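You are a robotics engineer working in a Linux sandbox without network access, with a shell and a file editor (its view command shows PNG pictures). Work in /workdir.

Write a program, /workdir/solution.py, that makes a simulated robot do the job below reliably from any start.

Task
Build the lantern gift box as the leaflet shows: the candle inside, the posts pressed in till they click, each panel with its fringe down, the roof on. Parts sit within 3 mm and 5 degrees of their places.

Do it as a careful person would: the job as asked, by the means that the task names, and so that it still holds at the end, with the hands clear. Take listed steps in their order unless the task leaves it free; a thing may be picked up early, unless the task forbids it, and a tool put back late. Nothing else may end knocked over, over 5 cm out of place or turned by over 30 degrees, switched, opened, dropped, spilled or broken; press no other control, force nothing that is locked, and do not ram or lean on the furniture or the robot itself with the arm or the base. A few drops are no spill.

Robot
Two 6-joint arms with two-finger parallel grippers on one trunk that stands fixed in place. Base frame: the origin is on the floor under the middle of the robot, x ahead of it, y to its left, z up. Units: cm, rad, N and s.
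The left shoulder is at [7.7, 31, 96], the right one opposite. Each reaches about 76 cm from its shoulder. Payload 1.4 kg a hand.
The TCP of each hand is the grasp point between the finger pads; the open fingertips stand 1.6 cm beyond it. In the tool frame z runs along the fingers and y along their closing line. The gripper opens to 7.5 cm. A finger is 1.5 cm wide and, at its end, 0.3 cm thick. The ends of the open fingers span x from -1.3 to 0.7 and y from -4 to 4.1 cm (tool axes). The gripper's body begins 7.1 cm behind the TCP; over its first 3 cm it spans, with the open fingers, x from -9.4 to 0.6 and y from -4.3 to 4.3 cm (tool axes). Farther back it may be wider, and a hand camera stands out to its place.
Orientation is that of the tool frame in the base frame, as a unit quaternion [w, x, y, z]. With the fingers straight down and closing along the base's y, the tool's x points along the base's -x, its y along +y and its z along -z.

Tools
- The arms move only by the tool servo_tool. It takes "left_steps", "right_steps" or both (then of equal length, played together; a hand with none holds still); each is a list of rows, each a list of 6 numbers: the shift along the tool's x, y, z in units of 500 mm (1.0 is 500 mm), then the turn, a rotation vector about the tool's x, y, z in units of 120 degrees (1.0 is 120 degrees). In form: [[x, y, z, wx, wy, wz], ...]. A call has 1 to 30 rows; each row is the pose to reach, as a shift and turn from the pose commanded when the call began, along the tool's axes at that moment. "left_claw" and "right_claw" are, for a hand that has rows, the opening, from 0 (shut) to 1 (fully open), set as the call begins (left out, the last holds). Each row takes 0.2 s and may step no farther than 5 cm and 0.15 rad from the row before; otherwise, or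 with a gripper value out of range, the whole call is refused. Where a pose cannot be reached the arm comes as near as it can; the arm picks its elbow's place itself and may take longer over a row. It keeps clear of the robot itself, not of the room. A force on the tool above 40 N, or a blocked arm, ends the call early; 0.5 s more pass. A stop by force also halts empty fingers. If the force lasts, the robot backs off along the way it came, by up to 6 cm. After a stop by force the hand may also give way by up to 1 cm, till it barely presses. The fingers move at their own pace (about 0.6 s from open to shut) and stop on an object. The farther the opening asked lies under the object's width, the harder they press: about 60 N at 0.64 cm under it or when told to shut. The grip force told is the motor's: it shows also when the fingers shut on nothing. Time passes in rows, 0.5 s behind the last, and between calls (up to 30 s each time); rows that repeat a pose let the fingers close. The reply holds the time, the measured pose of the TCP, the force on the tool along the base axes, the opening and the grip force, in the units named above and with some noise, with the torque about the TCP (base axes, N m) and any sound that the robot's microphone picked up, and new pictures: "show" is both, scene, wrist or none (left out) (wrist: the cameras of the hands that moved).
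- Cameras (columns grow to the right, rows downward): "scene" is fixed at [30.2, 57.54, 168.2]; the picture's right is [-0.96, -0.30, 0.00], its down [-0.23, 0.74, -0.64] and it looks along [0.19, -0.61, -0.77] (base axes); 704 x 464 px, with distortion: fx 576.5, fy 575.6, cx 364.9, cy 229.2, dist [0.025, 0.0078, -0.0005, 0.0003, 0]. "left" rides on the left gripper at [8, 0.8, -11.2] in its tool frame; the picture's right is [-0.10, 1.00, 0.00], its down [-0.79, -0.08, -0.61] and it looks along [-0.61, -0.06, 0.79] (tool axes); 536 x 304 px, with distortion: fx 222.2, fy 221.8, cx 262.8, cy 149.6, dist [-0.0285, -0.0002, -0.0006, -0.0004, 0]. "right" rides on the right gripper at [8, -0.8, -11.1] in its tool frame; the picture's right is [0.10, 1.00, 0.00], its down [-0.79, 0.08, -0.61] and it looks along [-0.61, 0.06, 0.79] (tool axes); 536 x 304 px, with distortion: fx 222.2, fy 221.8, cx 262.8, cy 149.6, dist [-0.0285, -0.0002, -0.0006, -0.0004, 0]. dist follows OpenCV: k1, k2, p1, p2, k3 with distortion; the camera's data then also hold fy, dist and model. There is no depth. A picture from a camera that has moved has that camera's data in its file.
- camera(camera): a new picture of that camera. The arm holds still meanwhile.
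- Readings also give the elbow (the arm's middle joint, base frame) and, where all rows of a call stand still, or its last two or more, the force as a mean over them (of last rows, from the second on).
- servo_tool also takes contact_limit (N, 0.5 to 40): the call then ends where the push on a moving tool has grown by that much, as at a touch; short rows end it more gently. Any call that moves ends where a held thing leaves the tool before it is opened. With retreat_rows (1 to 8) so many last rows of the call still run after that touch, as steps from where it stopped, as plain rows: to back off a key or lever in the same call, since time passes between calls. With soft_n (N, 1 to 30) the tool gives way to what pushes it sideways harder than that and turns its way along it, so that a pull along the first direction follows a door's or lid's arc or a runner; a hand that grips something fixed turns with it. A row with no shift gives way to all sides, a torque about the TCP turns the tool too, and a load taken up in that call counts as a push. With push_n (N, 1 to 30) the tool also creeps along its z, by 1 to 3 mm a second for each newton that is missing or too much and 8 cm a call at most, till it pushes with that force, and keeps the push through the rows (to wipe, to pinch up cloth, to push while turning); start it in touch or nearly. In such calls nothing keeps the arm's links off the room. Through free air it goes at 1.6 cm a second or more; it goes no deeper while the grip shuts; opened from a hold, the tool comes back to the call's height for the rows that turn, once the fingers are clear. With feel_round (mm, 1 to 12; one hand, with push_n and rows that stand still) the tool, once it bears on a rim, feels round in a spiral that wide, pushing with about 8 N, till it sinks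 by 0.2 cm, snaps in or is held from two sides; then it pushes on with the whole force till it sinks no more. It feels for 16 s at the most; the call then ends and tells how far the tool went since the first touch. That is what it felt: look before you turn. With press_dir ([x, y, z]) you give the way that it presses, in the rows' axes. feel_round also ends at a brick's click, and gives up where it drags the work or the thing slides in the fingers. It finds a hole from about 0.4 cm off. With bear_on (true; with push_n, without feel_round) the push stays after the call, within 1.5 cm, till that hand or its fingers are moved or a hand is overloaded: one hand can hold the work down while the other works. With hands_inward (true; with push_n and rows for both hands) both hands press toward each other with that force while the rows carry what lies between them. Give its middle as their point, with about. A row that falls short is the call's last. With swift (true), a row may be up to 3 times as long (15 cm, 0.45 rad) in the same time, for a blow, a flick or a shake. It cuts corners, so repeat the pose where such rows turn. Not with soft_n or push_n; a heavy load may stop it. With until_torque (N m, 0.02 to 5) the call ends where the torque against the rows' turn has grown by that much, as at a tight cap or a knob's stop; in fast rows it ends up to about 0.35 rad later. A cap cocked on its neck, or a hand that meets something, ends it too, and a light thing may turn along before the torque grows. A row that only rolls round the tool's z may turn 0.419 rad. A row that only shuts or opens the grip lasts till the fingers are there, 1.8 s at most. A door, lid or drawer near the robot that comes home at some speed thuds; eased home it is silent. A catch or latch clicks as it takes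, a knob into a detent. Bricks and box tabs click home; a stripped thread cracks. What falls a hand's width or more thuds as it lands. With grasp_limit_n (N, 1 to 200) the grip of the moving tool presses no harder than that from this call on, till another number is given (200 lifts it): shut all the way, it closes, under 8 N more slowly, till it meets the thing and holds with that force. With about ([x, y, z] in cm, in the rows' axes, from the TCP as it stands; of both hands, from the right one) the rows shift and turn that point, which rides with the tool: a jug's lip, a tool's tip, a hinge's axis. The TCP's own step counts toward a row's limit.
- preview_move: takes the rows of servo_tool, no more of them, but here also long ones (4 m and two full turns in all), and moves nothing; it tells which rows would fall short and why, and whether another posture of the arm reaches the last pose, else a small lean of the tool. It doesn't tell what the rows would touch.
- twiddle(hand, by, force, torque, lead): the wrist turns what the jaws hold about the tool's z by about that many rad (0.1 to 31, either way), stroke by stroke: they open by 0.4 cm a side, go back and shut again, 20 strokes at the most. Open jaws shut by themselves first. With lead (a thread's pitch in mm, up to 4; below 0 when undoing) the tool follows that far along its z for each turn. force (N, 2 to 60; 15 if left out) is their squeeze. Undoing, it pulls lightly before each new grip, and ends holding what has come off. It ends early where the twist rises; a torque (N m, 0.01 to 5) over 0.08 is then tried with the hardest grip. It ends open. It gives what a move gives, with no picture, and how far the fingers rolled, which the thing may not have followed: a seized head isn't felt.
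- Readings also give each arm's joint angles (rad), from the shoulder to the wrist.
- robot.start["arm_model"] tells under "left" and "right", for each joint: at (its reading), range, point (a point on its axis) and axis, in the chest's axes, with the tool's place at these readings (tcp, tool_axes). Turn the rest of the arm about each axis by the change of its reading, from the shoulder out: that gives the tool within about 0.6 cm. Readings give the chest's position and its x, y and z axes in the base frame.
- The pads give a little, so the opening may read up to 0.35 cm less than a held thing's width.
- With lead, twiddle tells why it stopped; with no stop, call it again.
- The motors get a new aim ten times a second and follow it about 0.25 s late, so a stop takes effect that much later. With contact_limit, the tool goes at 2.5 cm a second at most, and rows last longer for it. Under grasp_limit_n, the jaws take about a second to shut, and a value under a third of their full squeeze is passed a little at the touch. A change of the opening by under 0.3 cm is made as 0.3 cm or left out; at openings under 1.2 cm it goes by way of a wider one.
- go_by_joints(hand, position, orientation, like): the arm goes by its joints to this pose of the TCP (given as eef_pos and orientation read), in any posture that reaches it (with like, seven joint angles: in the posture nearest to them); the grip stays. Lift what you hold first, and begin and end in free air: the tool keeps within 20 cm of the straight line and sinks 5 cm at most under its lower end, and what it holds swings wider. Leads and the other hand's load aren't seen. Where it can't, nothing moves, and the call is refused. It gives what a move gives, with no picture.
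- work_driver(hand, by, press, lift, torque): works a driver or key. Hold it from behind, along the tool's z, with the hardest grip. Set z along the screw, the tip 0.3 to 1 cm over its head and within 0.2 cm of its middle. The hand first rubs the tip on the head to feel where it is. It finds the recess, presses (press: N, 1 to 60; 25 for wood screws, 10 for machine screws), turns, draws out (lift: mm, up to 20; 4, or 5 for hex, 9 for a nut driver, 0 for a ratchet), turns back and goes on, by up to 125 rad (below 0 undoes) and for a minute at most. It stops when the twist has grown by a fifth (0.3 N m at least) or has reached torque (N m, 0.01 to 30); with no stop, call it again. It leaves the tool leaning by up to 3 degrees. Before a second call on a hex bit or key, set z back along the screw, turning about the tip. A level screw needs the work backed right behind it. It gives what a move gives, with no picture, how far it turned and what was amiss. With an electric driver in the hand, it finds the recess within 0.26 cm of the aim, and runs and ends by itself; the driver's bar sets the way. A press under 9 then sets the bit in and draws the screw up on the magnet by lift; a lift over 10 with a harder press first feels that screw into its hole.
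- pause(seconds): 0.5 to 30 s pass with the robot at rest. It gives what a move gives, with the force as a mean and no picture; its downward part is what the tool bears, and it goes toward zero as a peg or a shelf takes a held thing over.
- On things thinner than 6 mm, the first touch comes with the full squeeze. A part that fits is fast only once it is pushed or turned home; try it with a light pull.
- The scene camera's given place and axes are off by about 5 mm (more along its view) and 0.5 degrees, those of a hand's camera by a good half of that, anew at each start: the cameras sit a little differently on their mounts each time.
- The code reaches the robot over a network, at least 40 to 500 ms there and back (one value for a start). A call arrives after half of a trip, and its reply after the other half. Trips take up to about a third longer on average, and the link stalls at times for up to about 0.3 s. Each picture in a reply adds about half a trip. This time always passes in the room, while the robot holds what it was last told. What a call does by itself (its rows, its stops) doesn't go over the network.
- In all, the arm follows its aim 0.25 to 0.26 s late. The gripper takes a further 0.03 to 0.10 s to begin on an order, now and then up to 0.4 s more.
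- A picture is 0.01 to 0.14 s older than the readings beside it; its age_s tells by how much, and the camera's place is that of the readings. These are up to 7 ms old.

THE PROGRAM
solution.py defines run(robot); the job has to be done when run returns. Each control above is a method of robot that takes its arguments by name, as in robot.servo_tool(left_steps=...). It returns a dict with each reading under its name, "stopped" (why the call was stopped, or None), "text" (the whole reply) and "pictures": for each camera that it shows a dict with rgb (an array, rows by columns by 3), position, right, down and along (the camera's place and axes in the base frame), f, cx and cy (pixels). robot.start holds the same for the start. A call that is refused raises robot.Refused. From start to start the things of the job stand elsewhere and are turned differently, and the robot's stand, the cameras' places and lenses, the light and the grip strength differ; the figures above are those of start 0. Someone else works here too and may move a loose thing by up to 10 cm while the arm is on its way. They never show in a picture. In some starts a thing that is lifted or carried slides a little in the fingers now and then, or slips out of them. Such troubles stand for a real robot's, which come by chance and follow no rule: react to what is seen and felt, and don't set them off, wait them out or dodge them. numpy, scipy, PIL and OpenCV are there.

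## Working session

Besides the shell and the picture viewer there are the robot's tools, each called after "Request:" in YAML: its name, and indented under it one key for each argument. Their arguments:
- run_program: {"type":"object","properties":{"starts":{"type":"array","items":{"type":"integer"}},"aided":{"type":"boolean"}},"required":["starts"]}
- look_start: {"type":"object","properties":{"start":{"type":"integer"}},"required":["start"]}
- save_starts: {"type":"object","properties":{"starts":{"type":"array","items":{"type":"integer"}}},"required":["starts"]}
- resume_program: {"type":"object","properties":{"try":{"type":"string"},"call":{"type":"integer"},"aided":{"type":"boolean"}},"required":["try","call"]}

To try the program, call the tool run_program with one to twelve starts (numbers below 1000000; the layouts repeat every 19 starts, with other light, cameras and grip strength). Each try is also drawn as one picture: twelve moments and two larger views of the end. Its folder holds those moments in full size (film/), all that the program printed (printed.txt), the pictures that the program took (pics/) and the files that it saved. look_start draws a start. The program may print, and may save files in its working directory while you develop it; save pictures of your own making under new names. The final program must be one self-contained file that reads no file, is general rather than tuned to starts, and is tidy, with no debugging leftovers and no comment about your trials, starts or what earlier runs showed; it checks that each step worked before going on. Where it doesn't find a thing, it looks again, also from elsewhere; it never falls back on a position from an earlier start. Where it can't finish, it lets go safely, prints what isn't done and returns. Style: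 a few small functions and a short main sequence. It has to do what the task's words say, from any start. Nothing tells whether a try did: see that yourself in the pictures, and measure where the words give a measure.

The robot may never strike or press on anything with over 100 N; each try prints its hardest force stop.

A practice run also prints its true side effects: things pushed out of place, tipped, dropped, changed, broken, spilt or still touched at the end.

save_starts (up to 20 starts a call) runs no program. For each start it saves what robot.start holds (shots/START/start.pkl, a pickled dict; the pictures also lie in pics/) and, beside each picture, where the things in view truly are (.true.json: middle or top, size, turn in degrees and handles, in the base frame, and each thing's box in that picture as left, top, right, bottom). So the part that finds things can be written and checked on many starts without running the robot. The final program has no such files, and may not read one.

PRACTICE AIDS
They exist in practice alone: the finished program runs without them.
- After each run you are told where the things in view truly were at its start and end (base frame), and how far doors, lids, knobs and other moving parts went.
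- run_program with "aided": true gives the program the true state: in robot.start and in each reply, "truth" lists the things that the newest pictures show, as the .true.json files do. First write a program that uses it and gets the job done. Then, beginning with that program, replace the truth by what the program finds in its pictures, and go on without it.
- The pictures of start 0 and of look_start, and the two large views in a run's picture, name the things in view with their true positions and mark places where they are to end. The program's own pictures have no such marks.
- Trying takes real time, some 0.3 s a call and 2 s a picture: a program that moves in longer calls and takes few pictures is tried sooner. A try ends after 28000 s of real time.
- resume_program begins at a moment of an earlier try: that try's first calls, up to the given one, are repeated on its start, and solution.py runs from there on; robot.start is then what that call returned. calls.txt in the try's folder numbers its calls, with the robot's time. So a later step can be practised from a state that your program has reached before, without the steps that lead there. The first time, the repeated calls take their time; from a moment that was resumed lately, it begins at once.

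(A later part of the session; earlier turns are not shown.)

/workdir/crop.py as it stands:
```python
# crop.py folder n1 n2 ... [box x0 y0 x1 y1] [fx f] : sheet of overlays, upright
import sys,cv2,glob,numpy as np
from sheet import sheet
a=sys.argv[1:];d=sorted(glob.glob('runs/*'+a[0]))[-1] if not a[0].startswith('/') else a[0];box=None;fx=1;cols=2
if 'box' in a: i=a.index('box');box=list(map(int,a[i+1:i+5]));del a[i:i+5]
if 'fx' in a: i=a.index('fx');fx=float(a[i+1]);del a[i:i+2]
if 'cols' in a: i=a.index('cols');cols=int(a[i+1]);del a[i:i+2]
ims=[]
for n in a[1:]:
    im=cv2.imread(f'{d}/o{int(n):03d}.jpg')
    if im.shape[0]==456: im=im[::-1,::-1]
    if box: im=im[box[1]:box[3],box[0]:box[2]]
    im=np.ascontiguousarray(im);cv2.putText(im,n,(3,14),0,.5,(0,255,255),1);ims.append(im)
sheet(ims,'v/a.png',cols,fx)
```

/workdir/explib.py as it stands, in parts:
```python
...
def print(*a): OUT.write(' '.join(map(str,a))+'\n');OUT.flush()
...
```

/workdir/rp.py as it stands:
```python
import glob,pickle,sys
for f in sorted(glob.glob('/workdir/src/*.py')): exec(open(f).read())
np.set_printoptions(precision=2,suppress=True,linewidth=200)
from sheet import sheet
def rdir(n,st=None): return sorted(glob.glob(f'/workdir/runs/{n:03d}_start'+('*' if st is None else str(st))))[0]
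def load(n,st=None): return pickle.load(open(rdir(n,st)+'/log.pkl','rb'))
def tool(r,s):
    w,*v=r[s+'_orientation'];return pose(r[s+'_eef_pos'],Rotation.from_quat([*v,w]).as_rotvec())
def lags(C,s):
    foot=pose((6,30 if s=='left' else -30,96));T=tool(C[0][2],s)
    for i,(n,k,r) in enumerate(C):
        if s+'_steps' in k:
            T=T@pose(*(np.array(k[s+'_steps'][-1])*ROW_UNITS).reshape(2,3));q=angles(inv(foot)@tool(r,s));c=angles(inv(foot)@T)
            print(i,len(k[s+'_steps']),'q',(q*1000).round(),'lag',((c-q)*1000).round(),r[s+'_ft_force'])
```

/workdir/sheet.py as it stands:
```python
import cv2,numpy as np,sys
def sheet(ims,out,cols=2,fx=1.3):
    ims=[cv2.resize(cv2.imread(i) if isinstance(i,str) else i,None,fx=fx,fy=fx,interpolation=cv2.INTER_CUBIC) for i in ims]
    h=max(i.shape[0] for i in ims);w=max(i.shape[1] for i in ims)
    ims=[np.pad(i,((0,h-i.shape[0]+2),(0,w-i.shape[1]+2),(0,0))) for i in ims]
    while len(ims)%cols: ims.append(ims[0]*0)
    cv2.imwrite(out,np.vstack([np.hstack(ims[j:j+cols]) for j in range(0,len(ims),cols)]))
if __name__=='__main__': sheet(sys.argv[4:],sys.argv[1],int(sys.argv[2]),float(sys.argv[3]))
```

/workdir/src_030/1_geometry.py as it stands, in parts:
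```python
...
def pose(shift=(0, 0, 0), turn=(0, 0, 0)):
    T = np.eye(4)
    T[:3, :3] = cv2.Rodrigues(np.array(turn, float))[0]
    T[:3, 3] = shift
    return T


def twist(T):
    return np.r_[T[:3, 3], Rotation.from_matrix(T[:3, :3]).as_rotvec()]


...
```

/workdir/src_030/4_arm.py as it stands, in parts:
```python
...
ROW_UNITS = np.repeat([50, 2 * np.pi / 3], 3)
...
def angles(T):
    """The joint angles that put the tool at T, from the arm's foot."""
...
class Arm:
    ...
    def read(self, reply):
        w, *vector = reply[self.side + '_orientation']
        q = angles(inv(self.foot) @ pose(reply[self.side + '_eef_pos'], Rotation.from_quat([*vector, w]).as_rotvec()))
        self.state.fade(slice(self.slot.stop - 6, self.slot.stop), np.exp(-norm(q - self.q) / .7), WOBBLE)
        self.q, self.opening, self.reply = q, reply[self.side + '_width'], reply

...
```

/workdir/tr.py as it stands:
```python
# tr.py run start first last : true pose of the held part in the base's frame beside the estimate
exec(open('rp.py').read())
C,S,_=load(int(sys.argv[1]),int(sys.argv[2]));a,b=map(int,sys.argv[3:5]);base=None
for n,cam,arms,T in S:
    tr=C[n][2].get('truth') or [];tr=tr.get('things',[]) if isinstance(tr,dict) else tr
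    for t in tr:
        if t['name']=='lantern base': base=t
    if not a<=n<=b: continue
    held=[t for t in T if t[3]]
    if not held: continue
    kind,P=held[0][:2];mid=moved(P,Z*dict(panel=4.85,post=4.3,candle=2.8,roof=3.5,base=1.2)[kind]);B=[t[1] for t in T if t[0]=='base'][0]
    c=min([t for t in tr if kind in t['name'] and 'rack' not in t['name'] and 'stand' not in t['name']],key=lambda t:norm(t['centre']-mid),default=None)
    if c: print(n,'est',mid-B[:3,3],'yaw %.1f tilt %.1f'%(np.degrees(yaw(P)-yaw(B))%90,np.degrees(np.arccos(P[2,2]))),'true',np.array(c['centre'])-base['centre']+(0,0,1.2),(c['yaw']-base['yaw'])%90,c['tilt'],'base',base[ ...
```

```bash
cd /workdir && sed -n 146,215p runs/030_start180/out.txt | cut -c1-150; python3 tr.py 30 180 169 240 | cut -c1-170
```

```text
PLAN 169 t375 panel left 0.19 lean 10 install [39.4  16.92] [0.  4.6]
  look 175 l ba0.96 st0.96 ra0.92 ro1.00
  settle 178 x3 1.08
  look 179 l ba0.97 st0.97 ra0.94 ro1.00
  settle 182 x3 0.12
  look 183 l ba0.92 st0.97 ra0.95 ro1.00
  look 185 l ba0.79 st0.94 ra0.94 ro0.94
  took panel 0.22 [ 0.01  0.03  0.14  0.37 -0.28  0.16]
    trials [0.84 0.88]
  look 188 l ba0.93 st0.96 ra0.96 ro0.75 pa0.84 held [-0.    0.    0.    0.02 -0.07 -0.  ]
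    trials [0.98]
  look 190 l ba0.93 st0.98 ra0.95 ro0.96 pa0.98 held [-0.    0.    0.    0.01 -0.15 -0.02]
  settle 193 x3 0.73
    trials [0.97]
  look 194 l ba0.94 st0.98 ra0.93 ro0.95 pa0.97 held [-0.    0.    0.    0.01 -0.19 -0.04]
  settle 197 x3 0.58
    trials [0.97]
  look 198 l ba0.95 st0.97 ra0.96 ro0.96 pa0.97 held [-0.    0.    0.01  0.01 -0.23 -0.06]
  settle 201 x3 0.95
    trials [0.98]
  look 202 l ba0.95 st0.98 ra0.95 ro0.95 pa0.98 held [-0.    0.    0.01  0.   -0.27 -0.08]
  settle 205 x3 0.72
    trials [1.]
  look 206 l ba0.96 st0.99 ra0.93 ro0.96 pa1.00 held [-0.01  0.    0.01  0.   -0.31 -0.09]
  hover [-0.63  0.41 10.42  0.22  0.14 -0.19] aim [0. 0.] drift [0. 0.]
  down [-0.7   0.53  9.92  1.02  1.49 -0.26]
    trials [1.]
  look 208 l ba0.93 st0.99 ra0.96 ro0.97 pa1.00 held [-0.01  0.    0.   -0.04 -0.42 -0.15]
  end [-0.7   0.47  9.98  0.95  1.6  -0.2 ]
    trials [0.96]
  look 213 r ba0.93 ra0.96 pa0.96 held [ 0.05  0.    0.06 -0.04 -0.41 -0.14]
  settle 216 x3 0.81
    trials [0.94]
  look 217 l ba0.95 st0.98 ra0.93 ro0.96 pa0.94 held [ 0.04  0.    0.03 -0.04 -0.28 -0.11]
  settle 220 x3 0.91
    trials [0.97]
  look 221 l ba0.94 st0.98 ra0.93 ro0.96 pa0.97 held [ 0.03  0.    0.02 -0.04 -0.21 -0.12]
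  settle 224 x3 0.70
    trials [0.97]
  look 225 l ba0.94 st0.99 ra0.95 ro0.94 pa0.97 held [ 0.02  0.    0.01 -0.04 -0.2  -0.13]
  settle 228 x3 0.76
    trials [0.97]
  look 229 l ba0.95 st1.00 ra0.95 ro0.96 pa0.97 held [ 0.01  0.    0.   -0.04 -0.23 -0.14]
  hover [-0.47  0.31 10.53  0.45  0.31 -0.15] aim [0. 0.] drift [-0.15  0.15]
  down [-0.45  0.25  9.87  0.46  1.45 -0.15]
    trials [1.]
  look 231 l ba0.95 st1.00 ra0.94 ro0.97 pa1.00 held [ 0.01  0.   -0.   -0.08 -0.24 -0.16]
  end [-0.43  0.32  9.96  0.62  1.52 -0.26]
    trials [0.93]
  look 235 r ba0.92 ra0.96 pa0.93 held [ 0.02  0.    0.07 -0.08 -0.29 -0.17]
  settle 238 x3 0.74
    trials [0.97]
  look 239 l ba0.96 st0.99 ra0.96 ro0.94 pa0.97 held [ 0.    0.    0.04 -0.07 -0.23 -0.17]
  settle 242 x3 0.77
    trials [1.]
  look 243 l ba0.95 st0.98 ra0.97 ro0.93 pa1.00 held [ 0.    0.    0.03 -0.07 -0.19 -0.17]
  settle 246 x3 0.73
    trials [1.]
  look 247 l ba0.94 st0.98 ra0.96 ro0.94 pa1.00 held [ 0.    0.    0.03 -0.07 -0.17 -0.17]
  settle 250 x3 0.67
    trials [0.97]
  look 251 l ba0.94 st0.98 ra0.97 ro0.96 pa0.97 held [-0.    0.    0.03 -0.06 -0.23 -0.18]
  hover [-0.08  0.15 10.49  0.21  0.24 -0.14] aim [0.15 0.  ] drift [-0.3  0.3]
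  down [-0.29  0.13  9.66  0.58  1.6   0.17]
    trials [0.98]
  look 253 l ba0.94 st0.99 ra0.95 ro0.95 pa0.98 held [-0.    0.    0.03 -0.11 -0.27 -0.2 ]
  end [-0.34  0.09  9.71  0.52  1.67  0.18]
    trials [0.96]
  look 257 r ba0.92 ra0.96 pa0.96 held [ 0.01  0.01 -0.18 -0.1  -0.29 -0.17]
  settle 260 x3 0.83
188 est [ 3.46 16.57  7.74] yaw 76.5 tilt 0.4 true [ 3.2 16.7  7.7] 76.0 0 base [35.6, 1.1] -178.0 None
190 est [ 0.6   4.3  19.42] yaw 0.1 tilt 0.3 true [ 0.5  4.3 19.4] 0.0 1 base [35.6, 1.1] -178.0 None
194 est [ 0.57  4.27 17.77] yaw 89.7 tilt 0.5 true [ 0.5  4.3 17.7] 0.0 1 base [35.6, 1.1] -178.0 None
198 est [ 0.39  4.27 17.62] yaw 89.8 tilt 0.1 true [ 0.3  4.3 17.6] 0.0 0 base [35.6, 1.1] -178.0 None
202 est [ 0.61  4.08 17.77] yaw 0.3 tilt 0.8 true [ 0.5  4.1 17.7] 0.0 1 base [35.6, 1.1] -178.0 None
206 est [ 0.56  4.22 17.67] yaw 89.8 tilt 0.3 true [ 0.5  4.2 17.6] 0.0 0 base [35.6, 1.1] -178.0 None
208 est [ 0.5   4.22 17.23] yaw 89.8 tilt 1.9 true [ 0.4  4.2 17.2] 0.0 1 base [35.6, 1.1] -178.0 None
213 est [ 0.93  3.76 18.04] yaw 0.2 tilt 2.0 true [ 0.9  3.7 18.1] 0.0 2 base [35.6, 1.1] -178.0 None
217 est [ 0.37  4.24 17.85] yaw 90.0 tilt 0.5 true [ 0.3  4.2 17.8] 0.0 0 base [35.6, 1.1] -178.0 None
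221 est [ 0.45  4.23 17.77] yaw 89.8 tilt 0.6 true [ 0.4  4.2 17.7] 0.0 1 base [35.6, 1.1] -178.0 None
225 est [ 0.32  4.32 17.79] yaw 0.0 tilt 0.4 true [ 0.3  4.3 17.7] 0.0 1 base [35.6, 1.1] -178.0 None
229 est [ 0.38  4.33 17.78] yaw 89.9 tilt 0.6 true [ 0.3  4.3 17.7] 0.0 1 base [35.6, 1.1] -178.0 None
231 est [ 0.24  4.34 17.2 ] yaw 89.7 tilt 1.6 true [ 0.2  4.3 17.2] 0.0 2 base [35.6, 1.1] -178.0 None
235 est [ 0.68  3.87 17.98] yaw 0.1 tilt 1.7 true [ 0.6  3.9 18. ] 0.0 2 base [35.6, 1.1] -178.0 None
239 est [ 0.04  4.54 17.71] yaw 89.8 tilt 0.5 true [ 0.   4.5 17.7] 0.0 0 base [35.6, 1.1] -178.0 None
```

```bash
cd /workdir && python3 crop.py 030_start178 143 146 fx 1
```

```text
(no output)
```

```bash
cd /workdir && cat > t15.py <<'E'
exec(open('rp.py').read())
C,S,N=load(int(sys.argv[1]),int(sys.argv[2]));a,b=map(int,sys.argv[3:5])
for n in sorted(N):
    if a<=n<=b:
        d=pickle.loads(N[n]); i=0 if 'left_steps' in C[n][1] else 1
        q,c,l,o,_=d['arms'][i]; print(n,'lr'[i],'q',q.round(3),'cmd-q',((c-q)*1000).round(),'lag',(l*1000).round(), C[n][2]['left_ft_force' if i==0 else 'right_ft_force'])
E
sed -i 's/precision=2/precision=3/' t15.py; python3 t15.py 30 180 100 260 | cut -c1-190
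```

```text
100 r q [ 0.8   0.97  1.04  0.98 -0.17  0.76] cmd-q [ 0.  0. -1.  1. -0.  0.] lag [-4.  7.  4. -6.  5. -6.] [0.6, 1.1, 0.6]
103 r q [ 0.79  0.95  0.76  1.28 -0.17  0.76] cmd-q [ -2.   7. -28.  17.   3.  -3.] lag [-4.  7.  4. -6.  5. -6.] [-0.1, 0.4, -1.2]
106 r q [ 0.2   0.56  1.48  0.83 -0.14  0.43] cmd-q [-5.  8. -7.  4.  6. -6.] lag [-4.  7.  4. -6.  5. -6.] [-0.6, -0.5, 0.4]
108 r q [ 0.19  0.56  1.49  0.82 -0.14  0.42] cmd-q [-1.  5. -3.  3.  4.  1.] lag [-1.  5. -3.  3.  4.  1.] [0.0, 0.7, 0.2]
110 r q [ 0.2   0.66  1.64  0.57 -0.14  0.43] cmd-q [-1.  5. -1.  4.  1.  3.] lag [-1.  5. -3.  3.  4.  1.] [0.5, -0.7, -0.1]
113 r q [ 0.19  0.63  1.6   0.65 -0.13  0.43] cmd-q [  0. -10.  -3.   3.   1.   4.] lag [-1.  5. -3.  3.  4.  1.] [1.0, 0.0, -0.5]
115 r q [ 0.66  0.61  1.53  0.76 -0.19  0.62] cmd-q [-1.  5. -2.  1. -1. -1.] lag [-1.  5. -3.  3.  4.  1.] [0.3, 0.6, 0.1]
117 r q [ 0.66  0.64  1.57  0.69 -0.19  0.62] cmd-q [-1.  4. -6.  7.  2.  1.] lag [ 0.  5. -7.  8. -0.  1.] [-0.1, 0.4, -0.5]
121 r q [ 0.66  0.67  1.59  0.64 -0.19  0.62] cmd-q [-1.  2. -6.  9. -1. -0.] lag [ 0.  5. -7.  8. -0.  1.] [0.3, -0.7, 1.5]
124 r q [ 0.66  0.58  1.41  0.93 -0.19  0.62] cmd-q [  1.  -5. -13.  13.  -3.   3.] lag [ 0.  5. -7.  8. -0.  1.] [0.6, 0.0, -0.5]
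127 r q [ 0.13  0.87  0.94  1.14 -0.09  0.39] cmd-q [  0.   9. -13.   9.   2.  -2.] lag [ 0.  5. -7.  8. -0.  1.] [-1.1, -0.1, -1.0]
129 r q [ 0.14  0.88  0.92  1.15 -0.1   0.4 ] cmd-q [-4.  8. -5.  1. 10. -8.] lag [-4.  8. -5.  1. 10. -8.] [-0.7, -0.2, 0.0]
131 r q [ 0.13  0.88  0.94  1.13 -0.09  0.38] cmd-q [ -3.   9. -18.  13.   5.  -3.] lag [ -3.   9. -18.  13.   5.  -3.] [0.7, -0.3, 1.0]
133 r q [ 0.13  0.93  1.13  0.88 -0.09  0.38] cmd-q [-1. 11. -9.  6.  0.  4.] lag [ -3.   9. -18.  13.   5.  -3.] [-0.7, -0.2, 0.8]
136 r q [ 0.13  0.92  1.09  0.95 -0.09  0.38] cmd-q [ -1. -11.  -4.   3.   5.  -2.] lag [ -3.   9. -18.  13.   5.  -3.] [0.0, -0.5, -0.7]
138 r q [ 0.94  0.68  1.41  0.9   0.17 -0.62] cmd-q [-3.  3. -4.  7.  6. -6.] lag [ -3.   9. -18.  13.   5.  -3.] [0.5, 0.5, 0.4]
141 r q [ 0.94  0.69  1.46  0.82  0.17 -0.63] cmd-q [-1.  3. -6.  6.  3.  0.] lag [-2.  1. -3.  3.  5. -2.] [0.3, 0.1, 0.4]
144 r q [ 0.94  0.72  1.5   0.76  0.17 -0.63] cmd-q [ 0.  0. -1.  1. -0.  0.] lag [-2.  1. -3.  3.  5. -2.] [0.9, 1.1, -1.9]
147 r q [ 0.94  0.63  1.3   1.05  0.17 -0.63] cmd-q [ -1.  -4. -12.   9.   4.  -1.] lag [-2.  1. -3.  3.  5. -2.] [0.8, 0.8, 0.1]
150 r q [ 0.24  0.9   0.9   1.08 -0.15  0.49] cmd-q [  1.  22. -36.  23.  -0.  -1.] lag [-2.  1. -3.  3.  5. -2.] [-0.1, -1.4, -0.2]
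152 r q [ 0.25  0.89  0.89  1.09 -0.17  0.51] cmd-q [-2. 12. -7.  1.  9. -8.] lag [-2. 12. -7.  1.  9. -8.] [0.1, -0.8, 0.6]
154 r q [ 0.25  0.95  1.11  0.82 -0.16  0.49] cmd-q [-0. 12. -7.  2.  8. -5.] lag [-2. 12. -7.  1.  9. -8.] [-1.2, 0.1, 0.9]
157 r q [ 0.24  0.93  1.08  0.88 -0.15  0.49] cmd-q [ -0.   1. -17.   9.   4.  -8.] lag [-2. 12. -7.  1.  9. -8.] [-0.9, -0.4, -1.2]
159 r q [ 0.75  0.39  1.89  0.67  0.26 -0.8 ] cmd-q [-3.  9. -9.  9. 11. -8.] lag [-2. 12. -7.  1.  9. -8.] [0.2, -0.3, 0.6]
161 r q [ 0.76  0.43  1.91  0.62  0.26 -0.79] cmd-q [ -7.   3.   1.  -2.  15. -12.] lag [ -7.   3.   1.  -2.  15. -12.] [0.1, -0.2, -0.4]
163 r q [ 0.75  0.42  1.93  0.61  0.27 -0.8 ] cmd-q [ -2.   5.  -6.   5.   9. -10.] lag [ -2.   5.  -6.   5.   9. -10.] [0.5, -0.1, 0.4]
166 r q [ 0.75  0.46  1.95  0.55  0.28 -0.8 ] cmd-q [ 0. -0. -0.  0.  0.  0.] lag [ -2.   5.  -6.   5.   9. -10.] [0.1, -0.4, 0.3]
169 r q [ 0.75  0.32  1.78  0.86  0.28 -0.81] cmd-q [ -2.   0. -15.  12.   9.  -5.] lag [ -2.   5.  -6.   5.   9. -10.] [-0.5, 0.9, -0.4]
175 l q [-0.4   0.44  1.72  0.96 -0.15  1.35] cmd-q [  9. -62.  68. -43. -24.  20.] lag [ -3.  -7.  -8. -32.  -4.   5.] [0.4, -0.7, -0.1]
179 l q [-0.39  0.41  1.75  0.96 -0.17  1.36] cmd-q [  8. -59.  67. -44. -15.  12.] lag [  7. -50.  36. -42. -15.  11.] [-0.7, 0.0, 0.6]
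183 l q [-0.39  0.39  1.78  0.96 -0.17  1.36] cmd-q [  5. -58.  66. -46. -11.   9.] lag [  6. -58.  60. -43. -12.  10.] [0.0, 0.2, 0.1]
185 l q [-0.39  0.44  1.87  0.81 -0.17  1.36] cmd-q [  8. -49.  54. -37. -16.  17.] lag [  6. -58.  60. -43. -12.  10.] [0.5, 0.1, 0.5]
188 l q [-0.39  0.41  1.83  0.88 -0.16  1.35] cmd-q [  9. -64.  55. -34. -20.  15.] lag [  6. -58.  60. -43. -12.  10.] [0.2, -0.2, 0.3]
190 l q [-0.65  0.49  1.24  1.3   0.1  -0.7 ] cmd-q [  2. -93.  97. -52.  -9.   6.] lag [  6. -58.  60. -43. -12.  10.] [1.0, 0.2, 0.4]
194 l q [-0.65  0.47  1.33  1.22  0.09 -0.69] cmd-q [ -3. -82.  87. -47.  -1.  -1.] lag [ -1. -60.  60. -48.  -4.   3.] [0.6, -0.2, -0.1]
198 l q [-0.66  0.48  1.33  1.22  0.1  -0.7 ] cmd-q [ -2. -87.  90. -52.  -3.   0.] lag [ -1. -60.  60. -49.  -3.   3.] [-1.0, 0.8, -0.6]
202 l q [-0.65  0.47  1.33  1.21  0.1  -0.71] cmd-q [ -3. -80.  86. -45.  -3.   3.] lag [ -3. -60.  60. -49.  -3.   1.] [1.2, 0.2, 0.2]
206 l q [-0.65  0.48  1.33  1.22  0.09 -0.7 ] cmd-q [ -2. -86.  92. -54.  -5.   0.] lag [ -1. -60.  60. -51.  -6.   3.] [-0.2, 0.9, -1.4]
208 l q [-0.66  0.45  1.39  1.16  0.1  -0.7 ] cmd-q [ -1. -50. 105. -74.  -8.  -1.] lag [ -1. -60.  60. -51.  -6.   3.] [0.0, -0.6, 8.0]
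213 r q [ 0.24  0.02  1.75  1.18  0.56 -1.12] cmd-q [  2.   5. -12.   8.   4.  -4.] lag [ -2.   5.  -6.   5.   9. -10.] [0.3, -0.4, -0.2]
217 l q [-0.65  0.47  1.34  1.22  0.1  -0.7 ] cmd-q [ -1. -77.  85. -47.  -3.   2.] lag [ -3. -60.  60. -49.  -2.   1.] [-1.0, 0.5, 0.3]
221 l q [-0.65  0.47  1.34  1.21  0.1  -0.7 ] cmd-q [ -2. -82.  89. -48.  -4.  -1.] lag [ -2. -60.  60. -52.  -3.   0.] [-0.5, 0.5, -0.1]
225 l q [-0.65  0.47  1.34  1.22  0.09 -0.7 ] cmd-q [ -2. -84.  93. -53.  -2.   2.] lag [ -1. -60.  60. -51.  -5.   3.] [-0.1, 0.1, 0.4]
229 l q [-0.65  0.46  1.35  1.21  0.09 -0.7 ] cmd-q [ -4. -78.  84. -46.  -0.   0.] lag [ -3. -60.  60. -48.  -2.   2.] [0.8, 0.8, -0.4]
231 l q [-0.66  0.44  1.41  1.16  0.1  -0.7 ] cmd-q [  1. -51. 106. -77. -11.   2.] lag [ -3. -60.  60. -48.  -2.   2.] [-0.5, -0.1, 9.1]
235 r q [ 0.25  0.02  1.76  1.18  0.57 -1.13] cmd-q [  3.  -0. -11.  11.  -0.  -0.] lag [ -2.   5.  -6.   5.   9. -10.] [0.5, -0.9, 0.0]
239 l q [-0.66  0.45  1.37  1.2   0.1  -0.7 ] cmd-q [ -1. -77.  79. -42.  -5.  -1.] lag [ -2. -60.  60. -46.  -4.   1.] [0.8, 0.8, 0.3]
243 l q [-0.66  0.45  1.37  1.21  0.1  -0.7 ] cmd-q [ -1. -78.  86. -47.  -6.   2.] lag [ -2. -60.  60. -49.  -5.   3.] [0.0, 0.3, 0.8]
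247 l q [-0.66  0.45  1.36  1.21  0.1  -0.7 ] cmd-q [ -5. -84.  90. -52.  -2.  -0.] lag [ -4. -60.  60. -52.  -2.  -0.] [0.1, 0.9, 0.5]
251 l q [-0.66  0.45  1.37  1.21  0.1  -0.7 ] cmd-q [ -2. -83.  87. -50.  -3.  -2.] lag [ -2. -60.  60. -49.  -3.  -1.] [-0.6, -0.2, -0.4]
253 l q [-0.66  0.43  1.43  1.15  0.11 -0.71] cmd-q [ -1. -53. 100. -69. -14.   5.] lag [ -2. -60.  60. -49.  -3.  -1.] [-0.7, 1.4, 5.2]
257 r q [ 0.25  0.02  1.75  1.19  0.57 -1.13] cmd-q [  4.   2. -15.  11.   1.   0.] lag [ -2.   5.  -6.   5.   9. -10.] [0.0, 0.1, 0.1]
```

View /workdir/v/a.png

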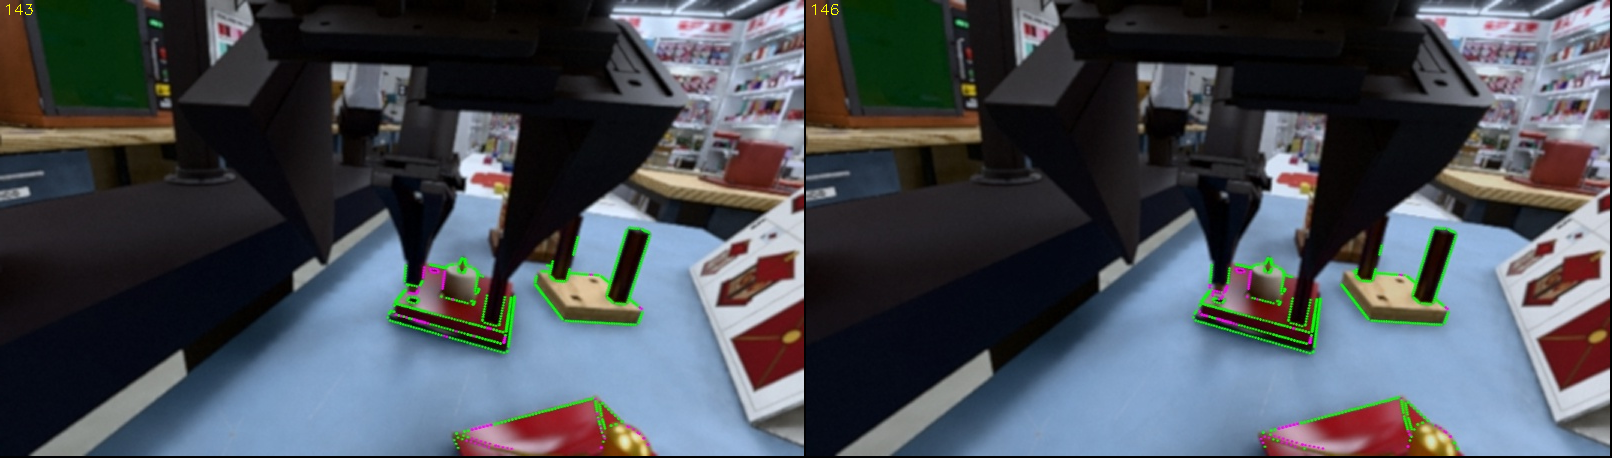

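```bash
cd /workdir && python3 t15.py 30 180 0 56 | cut -c1-190; sed -n 1,26p runs/030_start180/out.txt | cut -c1-200; python3 - <<'E'
exec(open('/workdir/rp.py').read())
C,S,N=load(30,180)
for i in range(14,54):
    n,k,r=C[i]
    t=r['text']
    if 'left_steps' in k: print(i,len(k['left_steps']),round(r['clock'],1),r['left_eef_pos'],r['left_joint angles'],[l[:150] for l in t.split('\n') if not l.startswith(('left','right','chest','clock','truth'))][:2])
E
```

```text
  look 3 s baLOST st1.00 ra0.91 ro0.94 ca0.82
  look 5 l baLOST st0.98 ra0.97 ro0.95 ca0.90
  look 7 l ba0.88 st0.98 ra0.97 ro0.96 ca0.93
  look 9 l ba0.98 st0.99 ra0.97 ro0.92 ca0.90
  look 12 r ba0.58 st0.99 ra0.92 ro0.82
  look 14 r ba0.91 st0.97 ra0.93 ca0.84
  look 16 r ba0.96 st1.00 ra0.93 ro0.96 ca0.85
PLAN 16 t43 base left 0.16 lean 45 carry [63.97  4.24] [36.  0.]
  look 21 l baLOST
TROUBLE the base has moved
  look 24 l baLOST
  look 27 s baLOST st1.00 ra0.91 ro0.94 ca0.93
  look 29 l baLOST st0.99 ra0.96 ro0.95 ca0.83
  look 31 l baLOST st0.99 ra0.96 ro0.92 ca0.92
  look 33 l ba0.87 st0.99 ra0.96 ro0.97 ca0.88
PLAN 33 t95 base left 0.62 lean 45 carry [69.06  8.99] [36.  0.]
  look 36 l ba0.97
  settle 37 x1 0.17
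  look 38 l ba0.97
  look 40 l ba0.85
  took base 4.07 [ 1.09  0.07 -0.47  0.4   2.92  0.5 ]
    trials [0.91]
  look 44 l ba0.91 held [ 0.01  0.   -0.    0.19 -3.79  0.21]
  settle 48 x3 0.36
  look 52 l ba0.99 st0.98 ro0.76 ca0.69
PLAN 52 t139 candle right 0.33 lean 20 install [52.16 -5.03] [ 0. -0.]
17 1 49.3 [21.27, 52.64, 99.55] [-0.981, -0.126, 0.0, 1.876, 1.068, 1.567, 0.007] []
19 30 60.7 [63.63, 10.04, 100.4] [0.391, 0.864, 0.0, 0.686, 0.777, 1.874, 0.349] []
20 17 64.8 [62.33, 1.08, 78.98] [0.534, 1.189, 0.0, 0.871, 0.377, 1.901, 0.389] []
21 1 65.7 [62.33, 1.09, 79.0] [0.534, 1.189, 0.0, 0.871, 0.377, 1.901, 0.389] []
22 1 67.4 [62.29, 1.2, 78.7] [0.532, 1.189, 0.0, 0.883, 0.367, 1.899, 0.389] []
23 7 69.5 [62.23, 1.39, 86.8] [0.531, 1.122, 0.0, 0.682, 0.646, 1.899, 0.387] []
24 1 70.4 [62.21, 1.3, 86.9] [0.532, 1.121, 0.0, 0.681, 0.646, 1.899, 0.387] []
25 30 77.3 [38.48, 51.3, 101.66] [-0.555, 0.178, 0.0, 1.513, 0.974, 1.66, 0.115] []
26 9 80.0 [21.24, 52.55, 99.49] [-0.977, -0.131, 0.0, 1.883, 1.066, 1.571, 0.01] []
28 19 85.5 [29.3, 30.8, 97.58] [-0.066, -0.267, 0.0, 2.063, 1.047, 1.449, -0.304] []
29 1 86.4 [29.29, 30.79, 97.58] [-0.065, -0.267, 0.0, 2.063, 1.047, 1.449, -0.302] []
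30 9 89.8 [31.32, 17.16, 97.42] [0.438, -0.07, 0.0, 1.908, 1.014, 1.415, -0.393] []
31 1 90.7 [31.35, 17.15, 97.43] [0.436, -0.07, 0.0, 1.906, 1.014, 1.415, -0.393] []
32 9 94.1 [35.57, 13.0, 97.63] [0.539, 0.148, 0.0, 1.67, 1.058, 1.765, 0.648] []
33 1 95.0 [35.58, 13.0, 97.64] [0.539, 0.148, 0.0, 1.67, 1.058, 1.765, 0.649] []
34 1 103.2 [35.6, 13.02, 97.65] [0.541, 0.148, 0.0, 1.67, 1.058, 1.772, 0.649] []
35 28 109.6 [66.92, 5.98, 79.17] [0.403, 1.274, 0.0, 0.705, 0.405, 1.733, 0.213] []
36 1 110.5 [66.84, 5.85, 79.11] [0.405, 1.274, 0.0, 0.705, 0.407, 1.733, 0.213] []
37 7 112.8 [67.35, 6.34, 79.56] [0.396, 1.292, 0.0, 0.651, 0.44, 1.735, 0.201] []
38 1 113.7 [67.35, 6.34, 79.56] [0.396, 1.292, 0.0, 0.651, 0.44, 1.735, 0.201] []
39 4 115.4 [68.09, 5.88, 77.18] [0.401, 1.347, 0.0, 0.658, 0.34, 1.751, 0.206] []
40 1 116.3 [68.13, 5.92, 77.12] [0.401, 1.349, 0.0, 0.654, 0.34, 1.749, 0.206] []
41 2 117.6 [68.39, 6.11, 77.12] [0.398, 1.36, 0.0, 0.639, 0.342, 1.754, 0.206] []
42 1 119.2 [68.35, 5.93, 77.18] [0.401, 1.356, 0.0, 0.646, 0.335, 1.758, 0.208] []
43 4 120.7 [66.95, 6.18, 77.43] [0.403, 1.325, 0.0, 0.663, 0.414, 1.751, 0.223] []
44 1 121.6 [66.9, 6.22, 77.33] [0.403, 1.325, 0.0, 0.665, 0.414, 1.751, 0.223] []
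45 29 128.7 [30.57, 1.58, 78.6] [0.686, 0.436, 0.0, 2.257, -0.045, 1.018, -0.656] []
46 7 130.8 [30.91, 1.46, 77.67] [0.679, 0.473, 0.0, 2.258, -0.094, 1.007, -0.665] []
47 7 132.9 [31.11, 1.09, 77.98] [0.681, 0.469, 0.0, 2.258, -0.105, 0.998, -0.682] []
48 7 135.0 [31.19, 0.95, 78.15] [0.684, 0.463, 0.0, 2.264, -0.12, 1.009, -0.665] []
49 2 136.1 [31.36, 0.83, 77.19] [0.684, 0.499, 0.0, 2.265, -0.164, 1.005, -0.668] []
50 1 137.7 [31.24, 0.85, 77.25] [0.684, 0.497, 0.0, 2.264, -0.157, 1.004, -0.665] []
51 3 138.9 [32.14, 0.01, 80.42] [0.686, 0.429, 0.0, 2.187, -0.012, 1.004, -0.663] []
52 1 139.8 [32.17, 0.05, 80.39] [0.684, 0.429, 0.0, 2.187, -0.012, 1.005, -0.665] []Traceback (most recent call last):
  File "/workdir/t15.py", line 6, in <module>
    q,c,l,o,_=d['arms'][i]; print(n,'lr'[i],'q',q.round(3),'cmd-q',((c-q)*1000).round(),'lag',(l*1000).round(), C[n][2]['left_ft_force' if i==0 else 'right_ft_force'])
                                                                                                                ~~~~~~~^^^^^^^^^^^^^^^^^^^^^^^^^^^^^^^^^^^^^^^^^^^^^^^
KeyError: 'right_ft_force'
```

```bash
cd /workdir && python3 - <<'E'
exec(open('/workdir/rp.py').read())
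C,S,N=load(30,180)
s='left';foot=pose((6,30,96));T=tool(C[0][2],s)
for i,(n,k,r) in enumerate(C[:180]):
    if s+'_steps' in k:
        T=T@pose(*(np.array(k[s+'_steps'][-1])*ROW_UNITS).reshape(2,3));q=angles(inv(foot)@tool(r,s));c=angles(inv(foot)@T)
        if i>30: print(i,len(k[s+'_steps']),'off',twist(inv(tool(r,s))@T)*[1,1,1,57,57,57],'lag',((c-q)*1000).round(),r[s+'_ft_force'],r['stopped'])
print(C[43][2]['text'][:1500]); print(C[45][2]['text'][:300])
E
```

```text
31 1 off [-0.15 -0.03 -0.03 -0.1  -0.18  0.29] lag [-4.  0. -3. -2.  1.  1.] [-0.3, 1.4, -1.1] None
32 9 off [ 0.01  0.03  0.05 -0.32 -0.14 -0.02] lag [-2.  1.  1.  0.  7. -3.] [-2.3, 2.3, -2.4] None
33 1 off [ 0.02  0.03  0.05 -0.41 -0.15  0.11] lag [-3.  2.  0.  1.  8. -2.] [0.3, 0.2, 0.7] None
34 1 off [ 0.05  0.01  0.06 -0.09  0.1   0.06] lag [-0.  1.  1.  0.  0.  0.] [0.0, 0.8, -0.4] None
35 28 off [ 0.41 -0.06  0.31 -0.23  0.21  0.07] lag [-3. 10. -2. -3.  5. -1.] [5.2, -2.1, -0.2] None
36 1 off [ 0.32  0.07  0.31 -0.27  0.2  -0.03] lag [-0. 11. -7.  0.  4. -1.] [-0.2, 0.3, 1.0] None
37 7 off [ 0.27 -0.05  0.26 -0.26  0.05 -0.14] lag [-2.  9. -4. -3.  6. -4.] [-1.3, 1.1, 0.7] None
38 1 off [ 0.27 -0.05  0.26 -0.26  0.05 -0.14] lag [-2.  9. -4. -3.  6. -4.] [-1.3, 0.8, 0.4] None
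39 4 off [ 1.85  0.13  0.62 -0.25  2.34  0.22] lag [-1. 24. -1. 19. -4. -4.] [4.2, -2.0, 1.1] None
40 1 off [ 1.83  0.09  0.55 -0.25  2.34  0.22] lag [-2. 21.  3. 18. -3. -5.] [-1.7, 0.8, 1.8] None
41 2 off [ 0.45 -0.27  0.07  0.1   0.4   0.06] lag [-5.  0. 10. -3.  0. -4.] [-9.7, 3.6, 1.5] None
42 1 off [ 0.48 -0.08  0.12  0.11  0.65  0.05] lag [-1.  5.  1.  6. -3. -2.] [0.2, -0.1, 1.2] None
43 4 off [-1.18 -0.13 -0.8   0.   -0.68 -0.01] lag [ -1. -10. -29.  28.   3.   1.] [9.2, -3.4, -4.9] None
44 1 off [-1.29 -0.16 -0.84 -0.01 -0.89 -0.01] lag [ -2. -12. -28.  24.   5.   1.] [2.7, -0.2, -2.3] None
45 29 off [-1.22  0.76 -0.05 -0.93 -2.03  2.07] lag [  0.  -6. -13. -27.  -9.  13.] [-1.7, 1.5, -1.6] None
46 7 off [-0.82  0.48  0.11 -0.79 -1.42  1.56] lag [ -4.  -2.  -5. -29.  -3.   6.] [-0.3, 1.7, -0.2] None
47 7 off [-1.17  0.68 -0.   -1.35 -1.8   1.62] lag [ -5.  -9.  -6. -35.   1.  -2.] [0.2, 0.4, -0.7] None
48 7 off [-1.27  0.8  -0.04 -1.11 -2.13  2.07] lag [ -1.  -7. -10. -32.  -8.   9.] [-0.1, 0.4, -2.5] None
49 2 off [-0.56  0.79  0.65 -0.98 -1.95  2.03] lag [ -1.  25.  -7. -63.  -7.  11.] [-2.4, 4.9, 6.5] None
50 1 off [-0.55  0.92  0.7  -1.22 -2.1   2.3 ] lag [  0.  27.  -6. -72.  -6.  13.] [0.3, 0.0, 0.2] None
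51 3 off [-0.04  0.01 -0.12 -1.15 -2.04  2.28] lag [  3. -19.  52. -80.  -8.  17.] [2.1, -1.3, -1.7] None
52 1 off [-0.09 -0.03 -0.11 -1.2  -2.15  2.38] lag [  2. -20.  54. -83.  -8.  16.] [1.3, -0.3, 0.1] None
54 30 off [ 0.63  0.9   1.1   2.71 -1.65 -0.5 ] lag [ 63. -15.  71. -70. -78.  46.] [-0.4, -1.0, -1.3] None
55 9 off [ 0.38  0.72  2.34  2.97  0.68 -0.54] lag [ 67.  21.  71. -83. -77.  52.] [1.1, 0.9, 0.5] None
170 1 off [ 0.32  0.75  2.35  3.09  0.47 -0.46] lag [ 69.  19.  72. -86. -80.  56.] [0.1, -0.6, -0.5] None
173 30 off [ 0.68 -0.74  0.34 -1.74 -2.16  1.3 ] lag [ 21. -85. 129. -83. -27.  38.] [-3.7, 1.9, -2.2] None
174 12 off [ 0.14 -0.45  0.47 -2.07 -1.74  1.26] lag [  9. -49.  90. -82. -23.  24.] [2.2, -1.0, 0.5] None
175 1 off [ 0.15 -0.39  0.44 -2.24 -1.88  1.28] lag [ 11. -50.  91. -85. -25.  26.] [0.4, -0.7, -0.1] None
176 7 off [ 0.19 -0.39  0.55 -2.23 -1.29  0.71] lag [  7. -45.  90. -86. -14.  12.] [-0.4, 0.1, 0.4] None
177 7 off [ 0.21 -0.33  0.4  -2.21 -1.32  0.98] lag [  9. -45.  83. -80. -15.  18.] [-0.2, 0.3, 0.3] None
178 7 off [ 0.25 -0.36  0.54 -2.3  -1.41  0.97] lag [ 10. -46.  90. -87. -16.  19.] [-0.3, 1.1, 0.0] None
179 1 off [ 0.25 -0.36  0.54 -2.3  -1.41  0.97] lag [ 10. -46.  90. -87. -16.  19.] [-0.7, 0.0, 0.6] None
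clock: 120.7
left_eef_pos: [66.95, 6.18, 77.43]
left_orientation: [0.369, 0.051, 0.928, -0.031]
left_ft_force: [9.2, -3.4, -4.9]
left_wrist_torque: [-0.08, -0.03, -0.03]
left_width: 4.07
left_grip_force: 54.1
left_joint angles: [0.403, 1.325, 0.0, 0.663, 0.414, 1.751, 0.223]
left_elbow: [31.39, 19.2, 102.41]
right_eef_pos: [22.76, -50.99, 99.79]
right_orientation: [0.129, 0.45, 0.881, -0.071]
right_ft_force: [0.7, -0.2, -0.7]
right_wrist_torque: [0.0, 0.03, -0.02]
right_width: 7.51
right_grip_force: 0.0
right_joint angles: [-0.89, -0.117, 0.0, 1.854, 1.11, 1.595, 0.052]
right_elbow: [5.31, -29.21, 122.21]
left joints allow a turn about the tool's z of: [2.269, -1.745]
chest position: [0.02, -0.03, 96.01]
chest axes: [[1.0, 0.0, 0.0], [0.0, 1.0, 0.0], [0.0, 0.0, 1.0]]
clock: 128.7
left_eef_pos: [30.57, 1.58, 78.6]
left_orientation: [0.232, 0.632, 0.689, -0.268]
left_ft_force: [-1.7, 1.5, -1.6]
left_wrist_torque: [0.04, 0.16, 0.01]
left_width: 4.07
left_grip_force: 53.7
left_joint angles: [0.686, 0.436, 0.0, 2.257, -0.045, 1.018, -0.656]
left_elbow: [16.2, 21.7, 1
```

```bash
cd /workdir && cat > t16.py <<'E'
exec(open('rp.py').read())
for d in sorted(glob.glob('runs/0[23]*_start*')):
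    if d[5:8] not in sys.argv[1:]: continue
    C,S,N=pickle.load(open(d+'/log.pkl','rb'))
    L=np.array([[a[2] for a in pickle.loads(N[n])['arms']] for n in sorted(N)])
    m=abs(L).max(2)
    print(d[5:],(m.max(0)*1000).round(), (np.percentile(m,75,axis=0)*1000).round(), [sorted(N)[np.argmax(m[:,i]>.03)] for i in (0,1)], end=' | ' if m.max()<.03 else '\n')
E
python3 t16.py 027 028 030
```

```text
027_start114 [15. 20.] [11. 18.] [3, 3] | 027_start116 [26. 26.] [12. 14.] [3, 3] | 027_start117 [45. 27.] [31. 20.] [251, 3]
027_start119 [14.  9.] [9. 0.] [4, 4] | 027_start121 [14. 23.] [9. 7.] [3, 3] | 027_start126 [19. 25.] [12. 11.] [3, 3] | 027_start127 [14. 20.] [10.  7.] [3, 3] | 027_start128 [21. 21.] [12.  9.] [3, 3] | 027_start133 [13. 16.] [8. 9.] [3, 3] | 027_start135 [41. 31.] [17.  9.] [150, 36]
027_start138 [22.  8.] [16.  0.] [3, 3] | 027_start146 [29. 32.] [21. 15.] [3, 206]
028_start153 [18. 11.] [11.  7.] [3, 3] | 028_start156 [14. 17.] [8. 9.] [3, 3] | 028_start158 [24. 11.] [11.  6.] [3, 3] | 028_start160 [27. 15.] [9. 8.] [3, 3] | 028_start161 [0. 0.] [0. 0.] [3, 3] | 028_start162 [23. 11.] [14.  8.] [3, 3] | 028_start163 [11. 27.] [ 9. 13.] [3, 3] | 028_start165 [14. 16.] [8. 9.] [3, 3] | 028_start167 [19. 21.] [13. 12.] [3, 3] | 028_start168 [23. 15.] [14.  8.] [3, 3] | 028_start169 [21. 30.] [ 9. 13.] [3, 158]
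028_start170 [11. 37.] [9. 9.] [3, 47]
030_start171 [15. 20.] [9. 9.] [3, 3] | 030_start172 [16. 24.] [12. 13.] [3, 3] | 030_start173 [28. 15.] [11.  9.] [3, 3] | 030_start174 [15. 19.] [11.  9.] [3, 3] | 030_start176 [12. 15.] [8. 0.] [4, 4] | 030_start178 [21.  8.] [21.  8.] [3, 3] | 030_start180 [60. 18.] [60. 10.] [52, 3]
030_start183 [13. 20.] [10.  9.] [3, 3] | 030_start184 [15. 14.] [9. 9.] [3, 3] | 030_start185 [18. 20.] [ 9. 13.] [3, 3] | 030_start187 [15. 20.] [ 7. 13.] [3, 3] | 030_start189 [16. 33.] [7. 7.] [3, 35]
```

```bash
cd /workdir && cat > t17.py <<'E'
import glob,re,sys
for d in sorted(glob.glob('runs/0[23]*_start*')):
    if d[5:8] not in sys.argv[1:]: continue
    arm=None;seq=[];out=[]
    for l in open(d+'/out.txt'):
        if l.startswith('PLAN'): w=l.split();arm=w[4][0];kind=w[3]
        m=re.match(r'  look (\d+) ([lr]) .*held',l)
        if m and m[2]!=arm:
            s=re.findall(kind[:2]+r'(\d\.\d\d)',l); seq.append(s[-1] if s else '-')
        elif l.startswith('  settle') and seq: out.append(kind[:2]+':'+','.join(seq));seq=[]
    if out: print(d[5:],' '.join(out)[:220])
E
python3 t17.py 028 029 030
```

```text
028_start153 pa:0.93
028_start160 pa:0.94
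028_start163 pa:0.96 pa:1.00
028_start165 po:0.97 pa:1.00
028_start168 ca:0.89 po:1.00
028_start169 ca:0.53,0.72,0.89 po:0.93 po:0.96 pa:1.00 pa:1.00 pa:1.00
030_start171 ca:-,-,-,-
030_start172 po:0.95
030_start173 pa:0.95
030_start174 pa:0.97
030_start178 ca:0.84 po:0.60,0.66,0.60,0.55 po:0.61,0.60,0.59,0.59 po:0.58,0.51,0.50,0.53 po:0.62,0.51,0.56,0.54 po:-,0.42,0.65,0.52 po:0.85 po:1.00
030_start180 pa:0.96 pa:0.93 pa:0.96 pa:0.96 pa:1.00 pa:1.00 pa:1.00 pa:1.00 pa:1.00 pa:1.00 pa:1.00 pa:0.98 pa:0.98 pa:1.00
030_start183 ca:-,-,-,-
030_start184 ca:1.00 pa:1.00
030_start185 po:0.94 po:0.93 po:0.94
```

```bash
cd /workdir && awk '/^PLAN.*candle/{p=1} /^PLAN.*post/{p=0} p' runs/028_start169/out.txt | cut -c1-140 | tail -32; python3 tr.py 28 169 40 100 | cut -c1-120 | head -24
```

```text
    trials [0.77 0.83]
  look 49 l ba0.92 st0.97 ca0.77 held [ 0.04 -0.   -0.04  0.02  0.46 -0.  ]
  settle 50 x1 0.11
    trials [0.84 0.87]
  look 51 l ba0.94 st1.00 ca0.84 held [ 0.05 -0.   -0.05  0.02  0.45 -0.  ]
  settle 54 x3 0.10
    trials [0.84 0.84]
  look 55 l ba0.94 st0.99 ca0.84 held [ 0.05 -0.   -0.07  0.03  0.41  0.01]
  settle 56 x1 0.09
    trials [0.86 0.88]
  look 57 l ba0.95 st0.99 ca0.86 held [ 0.06 -0.   -0.08  0.04  0.35  0.01]
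  hover [ 0.03  0.05  1.53  0.11  0.14 -0.14] aim [0. 0.] drift [0. 0.]
  down [ 0.13 -0.01  0.81  0.08 -0.17  0.34]
    trials [0.89]
  look 59 l ba0.97 st0.99 ca0.89 held [ 0.07 -0.   -0.11  0.05  0.17 -0.  ]
  end [ 0.08  0.06  0.88  0.1  -0.34  0.35]
    trials [0.53 0.67]
  look 63 r ba0.86 st0.99 ca0.53 held [ 0.01 -0.   -0.05  0.04  0.32 -0.01]
    trials [0.72 0.78]
  look 64 r ba0.85 st1.00 ca0.72 held [-0.11 -0.    0.19  0.03 -0.03 -0.03]
    trials [0.89]
  look 65 r ba0.87 st1.00 ca0.89 held [-0.08 -0.    0.2   0.02 -0.15 -0.08]
  settle 66 x1 0.04
    trials [0.71 0.83]
  look 67 l ba0.94 st0.99 ca0.71 held [-0.1  -0.01  0.15 -0.15  1.75  0.04]
  hover [-0.15 -0.05  1.4   0.19  1.96  0.3 ] aim [0. 0.] drift [ 0.08 -0.  ]
  down [-0.21  0.03  0.15  0.24  0.46  0.15]
    trials [0.71 0.73]
  look 70 l ba0.98 st0.96 ca0.71 held [-0.11 -0.01  0.12 -0.2   1.72 -0.01]
  end [-0.06 -0.05  0.08  0.41  0.4   0.01]
  look 73 l ba0.97 st0.93 ro0.50
  left at [ 0.04 -0.02  0.03  0.33  0.18 -0.  ] 0.94
47 est [ 2.05 26.57  5.13] yaw 1.9 tilt 1.1 true [ 2.4 26.5  5.1] 87.0 1 base [34.8, 0.3] 90.0 None
49 est [0.09 0.13 7.62] yaw 0.5 tilt 0.7 true [ 0.1 -0.1  7.6] 86.0 0 base [34.8, 0.3] 90.0 None
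51 est [-0.03  0.12  5.76] yaw 90.0 tilt 0.3 true [ 0.  -0.1  5.7] 85.0 1 base [34.8, 0.3] 90.0 None
55 est [-0.07  0.09  5.77] yaw 89.9 tilt 0.2 true [ 0.  -0.1  5.7] 85.0 1 base [34.8, 0.3] 90.0 None
57 est [ 0.04 -0.03  5.93] yaw 89.9 tilt 0.2 true [ 0.1 -0.3  5.8] 85.0 1 base [34.8, 0.3] 90.0 None
59 est [ 0.06 -0.06  5.28] yaw 0.3 tilt 0.4 true [ 0.1 -0.3  5.2] 86.0 1 base [34.8, 0.3] 90.0 None
63 est [-0.19  0.1   5.7 ] yaw 0.8 tilt 0.7 true [-0.2 -0.1  5.6] 86.0 1 base [34.8, 0.3] 90.0 None
64 est [-0.19 -0.06  5.48] yaw 0.9 tilt 0.5 true [-0.2 -0.1  5.6] 86.0 1 base [34.8, 0.3] 90.0 None
65 est [-0.19 -0.05  5.47] yaw 1.0 tilt 0.5 true [-0.2 -0.1  5.6] 86.0 1 base [34.8, 0.3] 90.0 None
67 est [-0.05  0.05  5.8 ] yaw 0.3 tilt 2.0 true [0.  0.  5.9] 82.0 1 base [34.8, 0.3] 90.0 None
70 est [-0.07  0.04  4.48] yaw 0.0 tilt 0.6 true [0.  0.  4.6] 82.0 2 base [34.8, 0.3] 90.0 None
85 est [ 14.88 -21.44   8.45] yaw 76.7 tilt 0.8 true [ 14.7 -21.6   8.5] 77.0 1 base [34.8, 0.3] 90.0 None
87 est [ 4.67  4.52 10.59] yaw 0.2 tilt 0.6 true [ 4.7  4.6 10.3] 0.0 0 base [34.8, 0.3] 90.0 None
89 est [4.53 4.58 8.83] yaw 89.9 tilt 0.4 true [4.6 4.6 8.6] 0.0 0 base [34.8, 0.3] 90.0 None
94 est [3.5  6.31 9.64] yaw 0.2 tilt 0.1 true [3.5 6.4 9.4] 0.0 1 base [34.9, 0.3] 90.0 None
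98 est [3.44 6.44 9.45] yaw 0.2 tilt 0.2 true [3.5 6.4 9.4] 0.0 1 base [34.9, 0.3] 90.0 None
```

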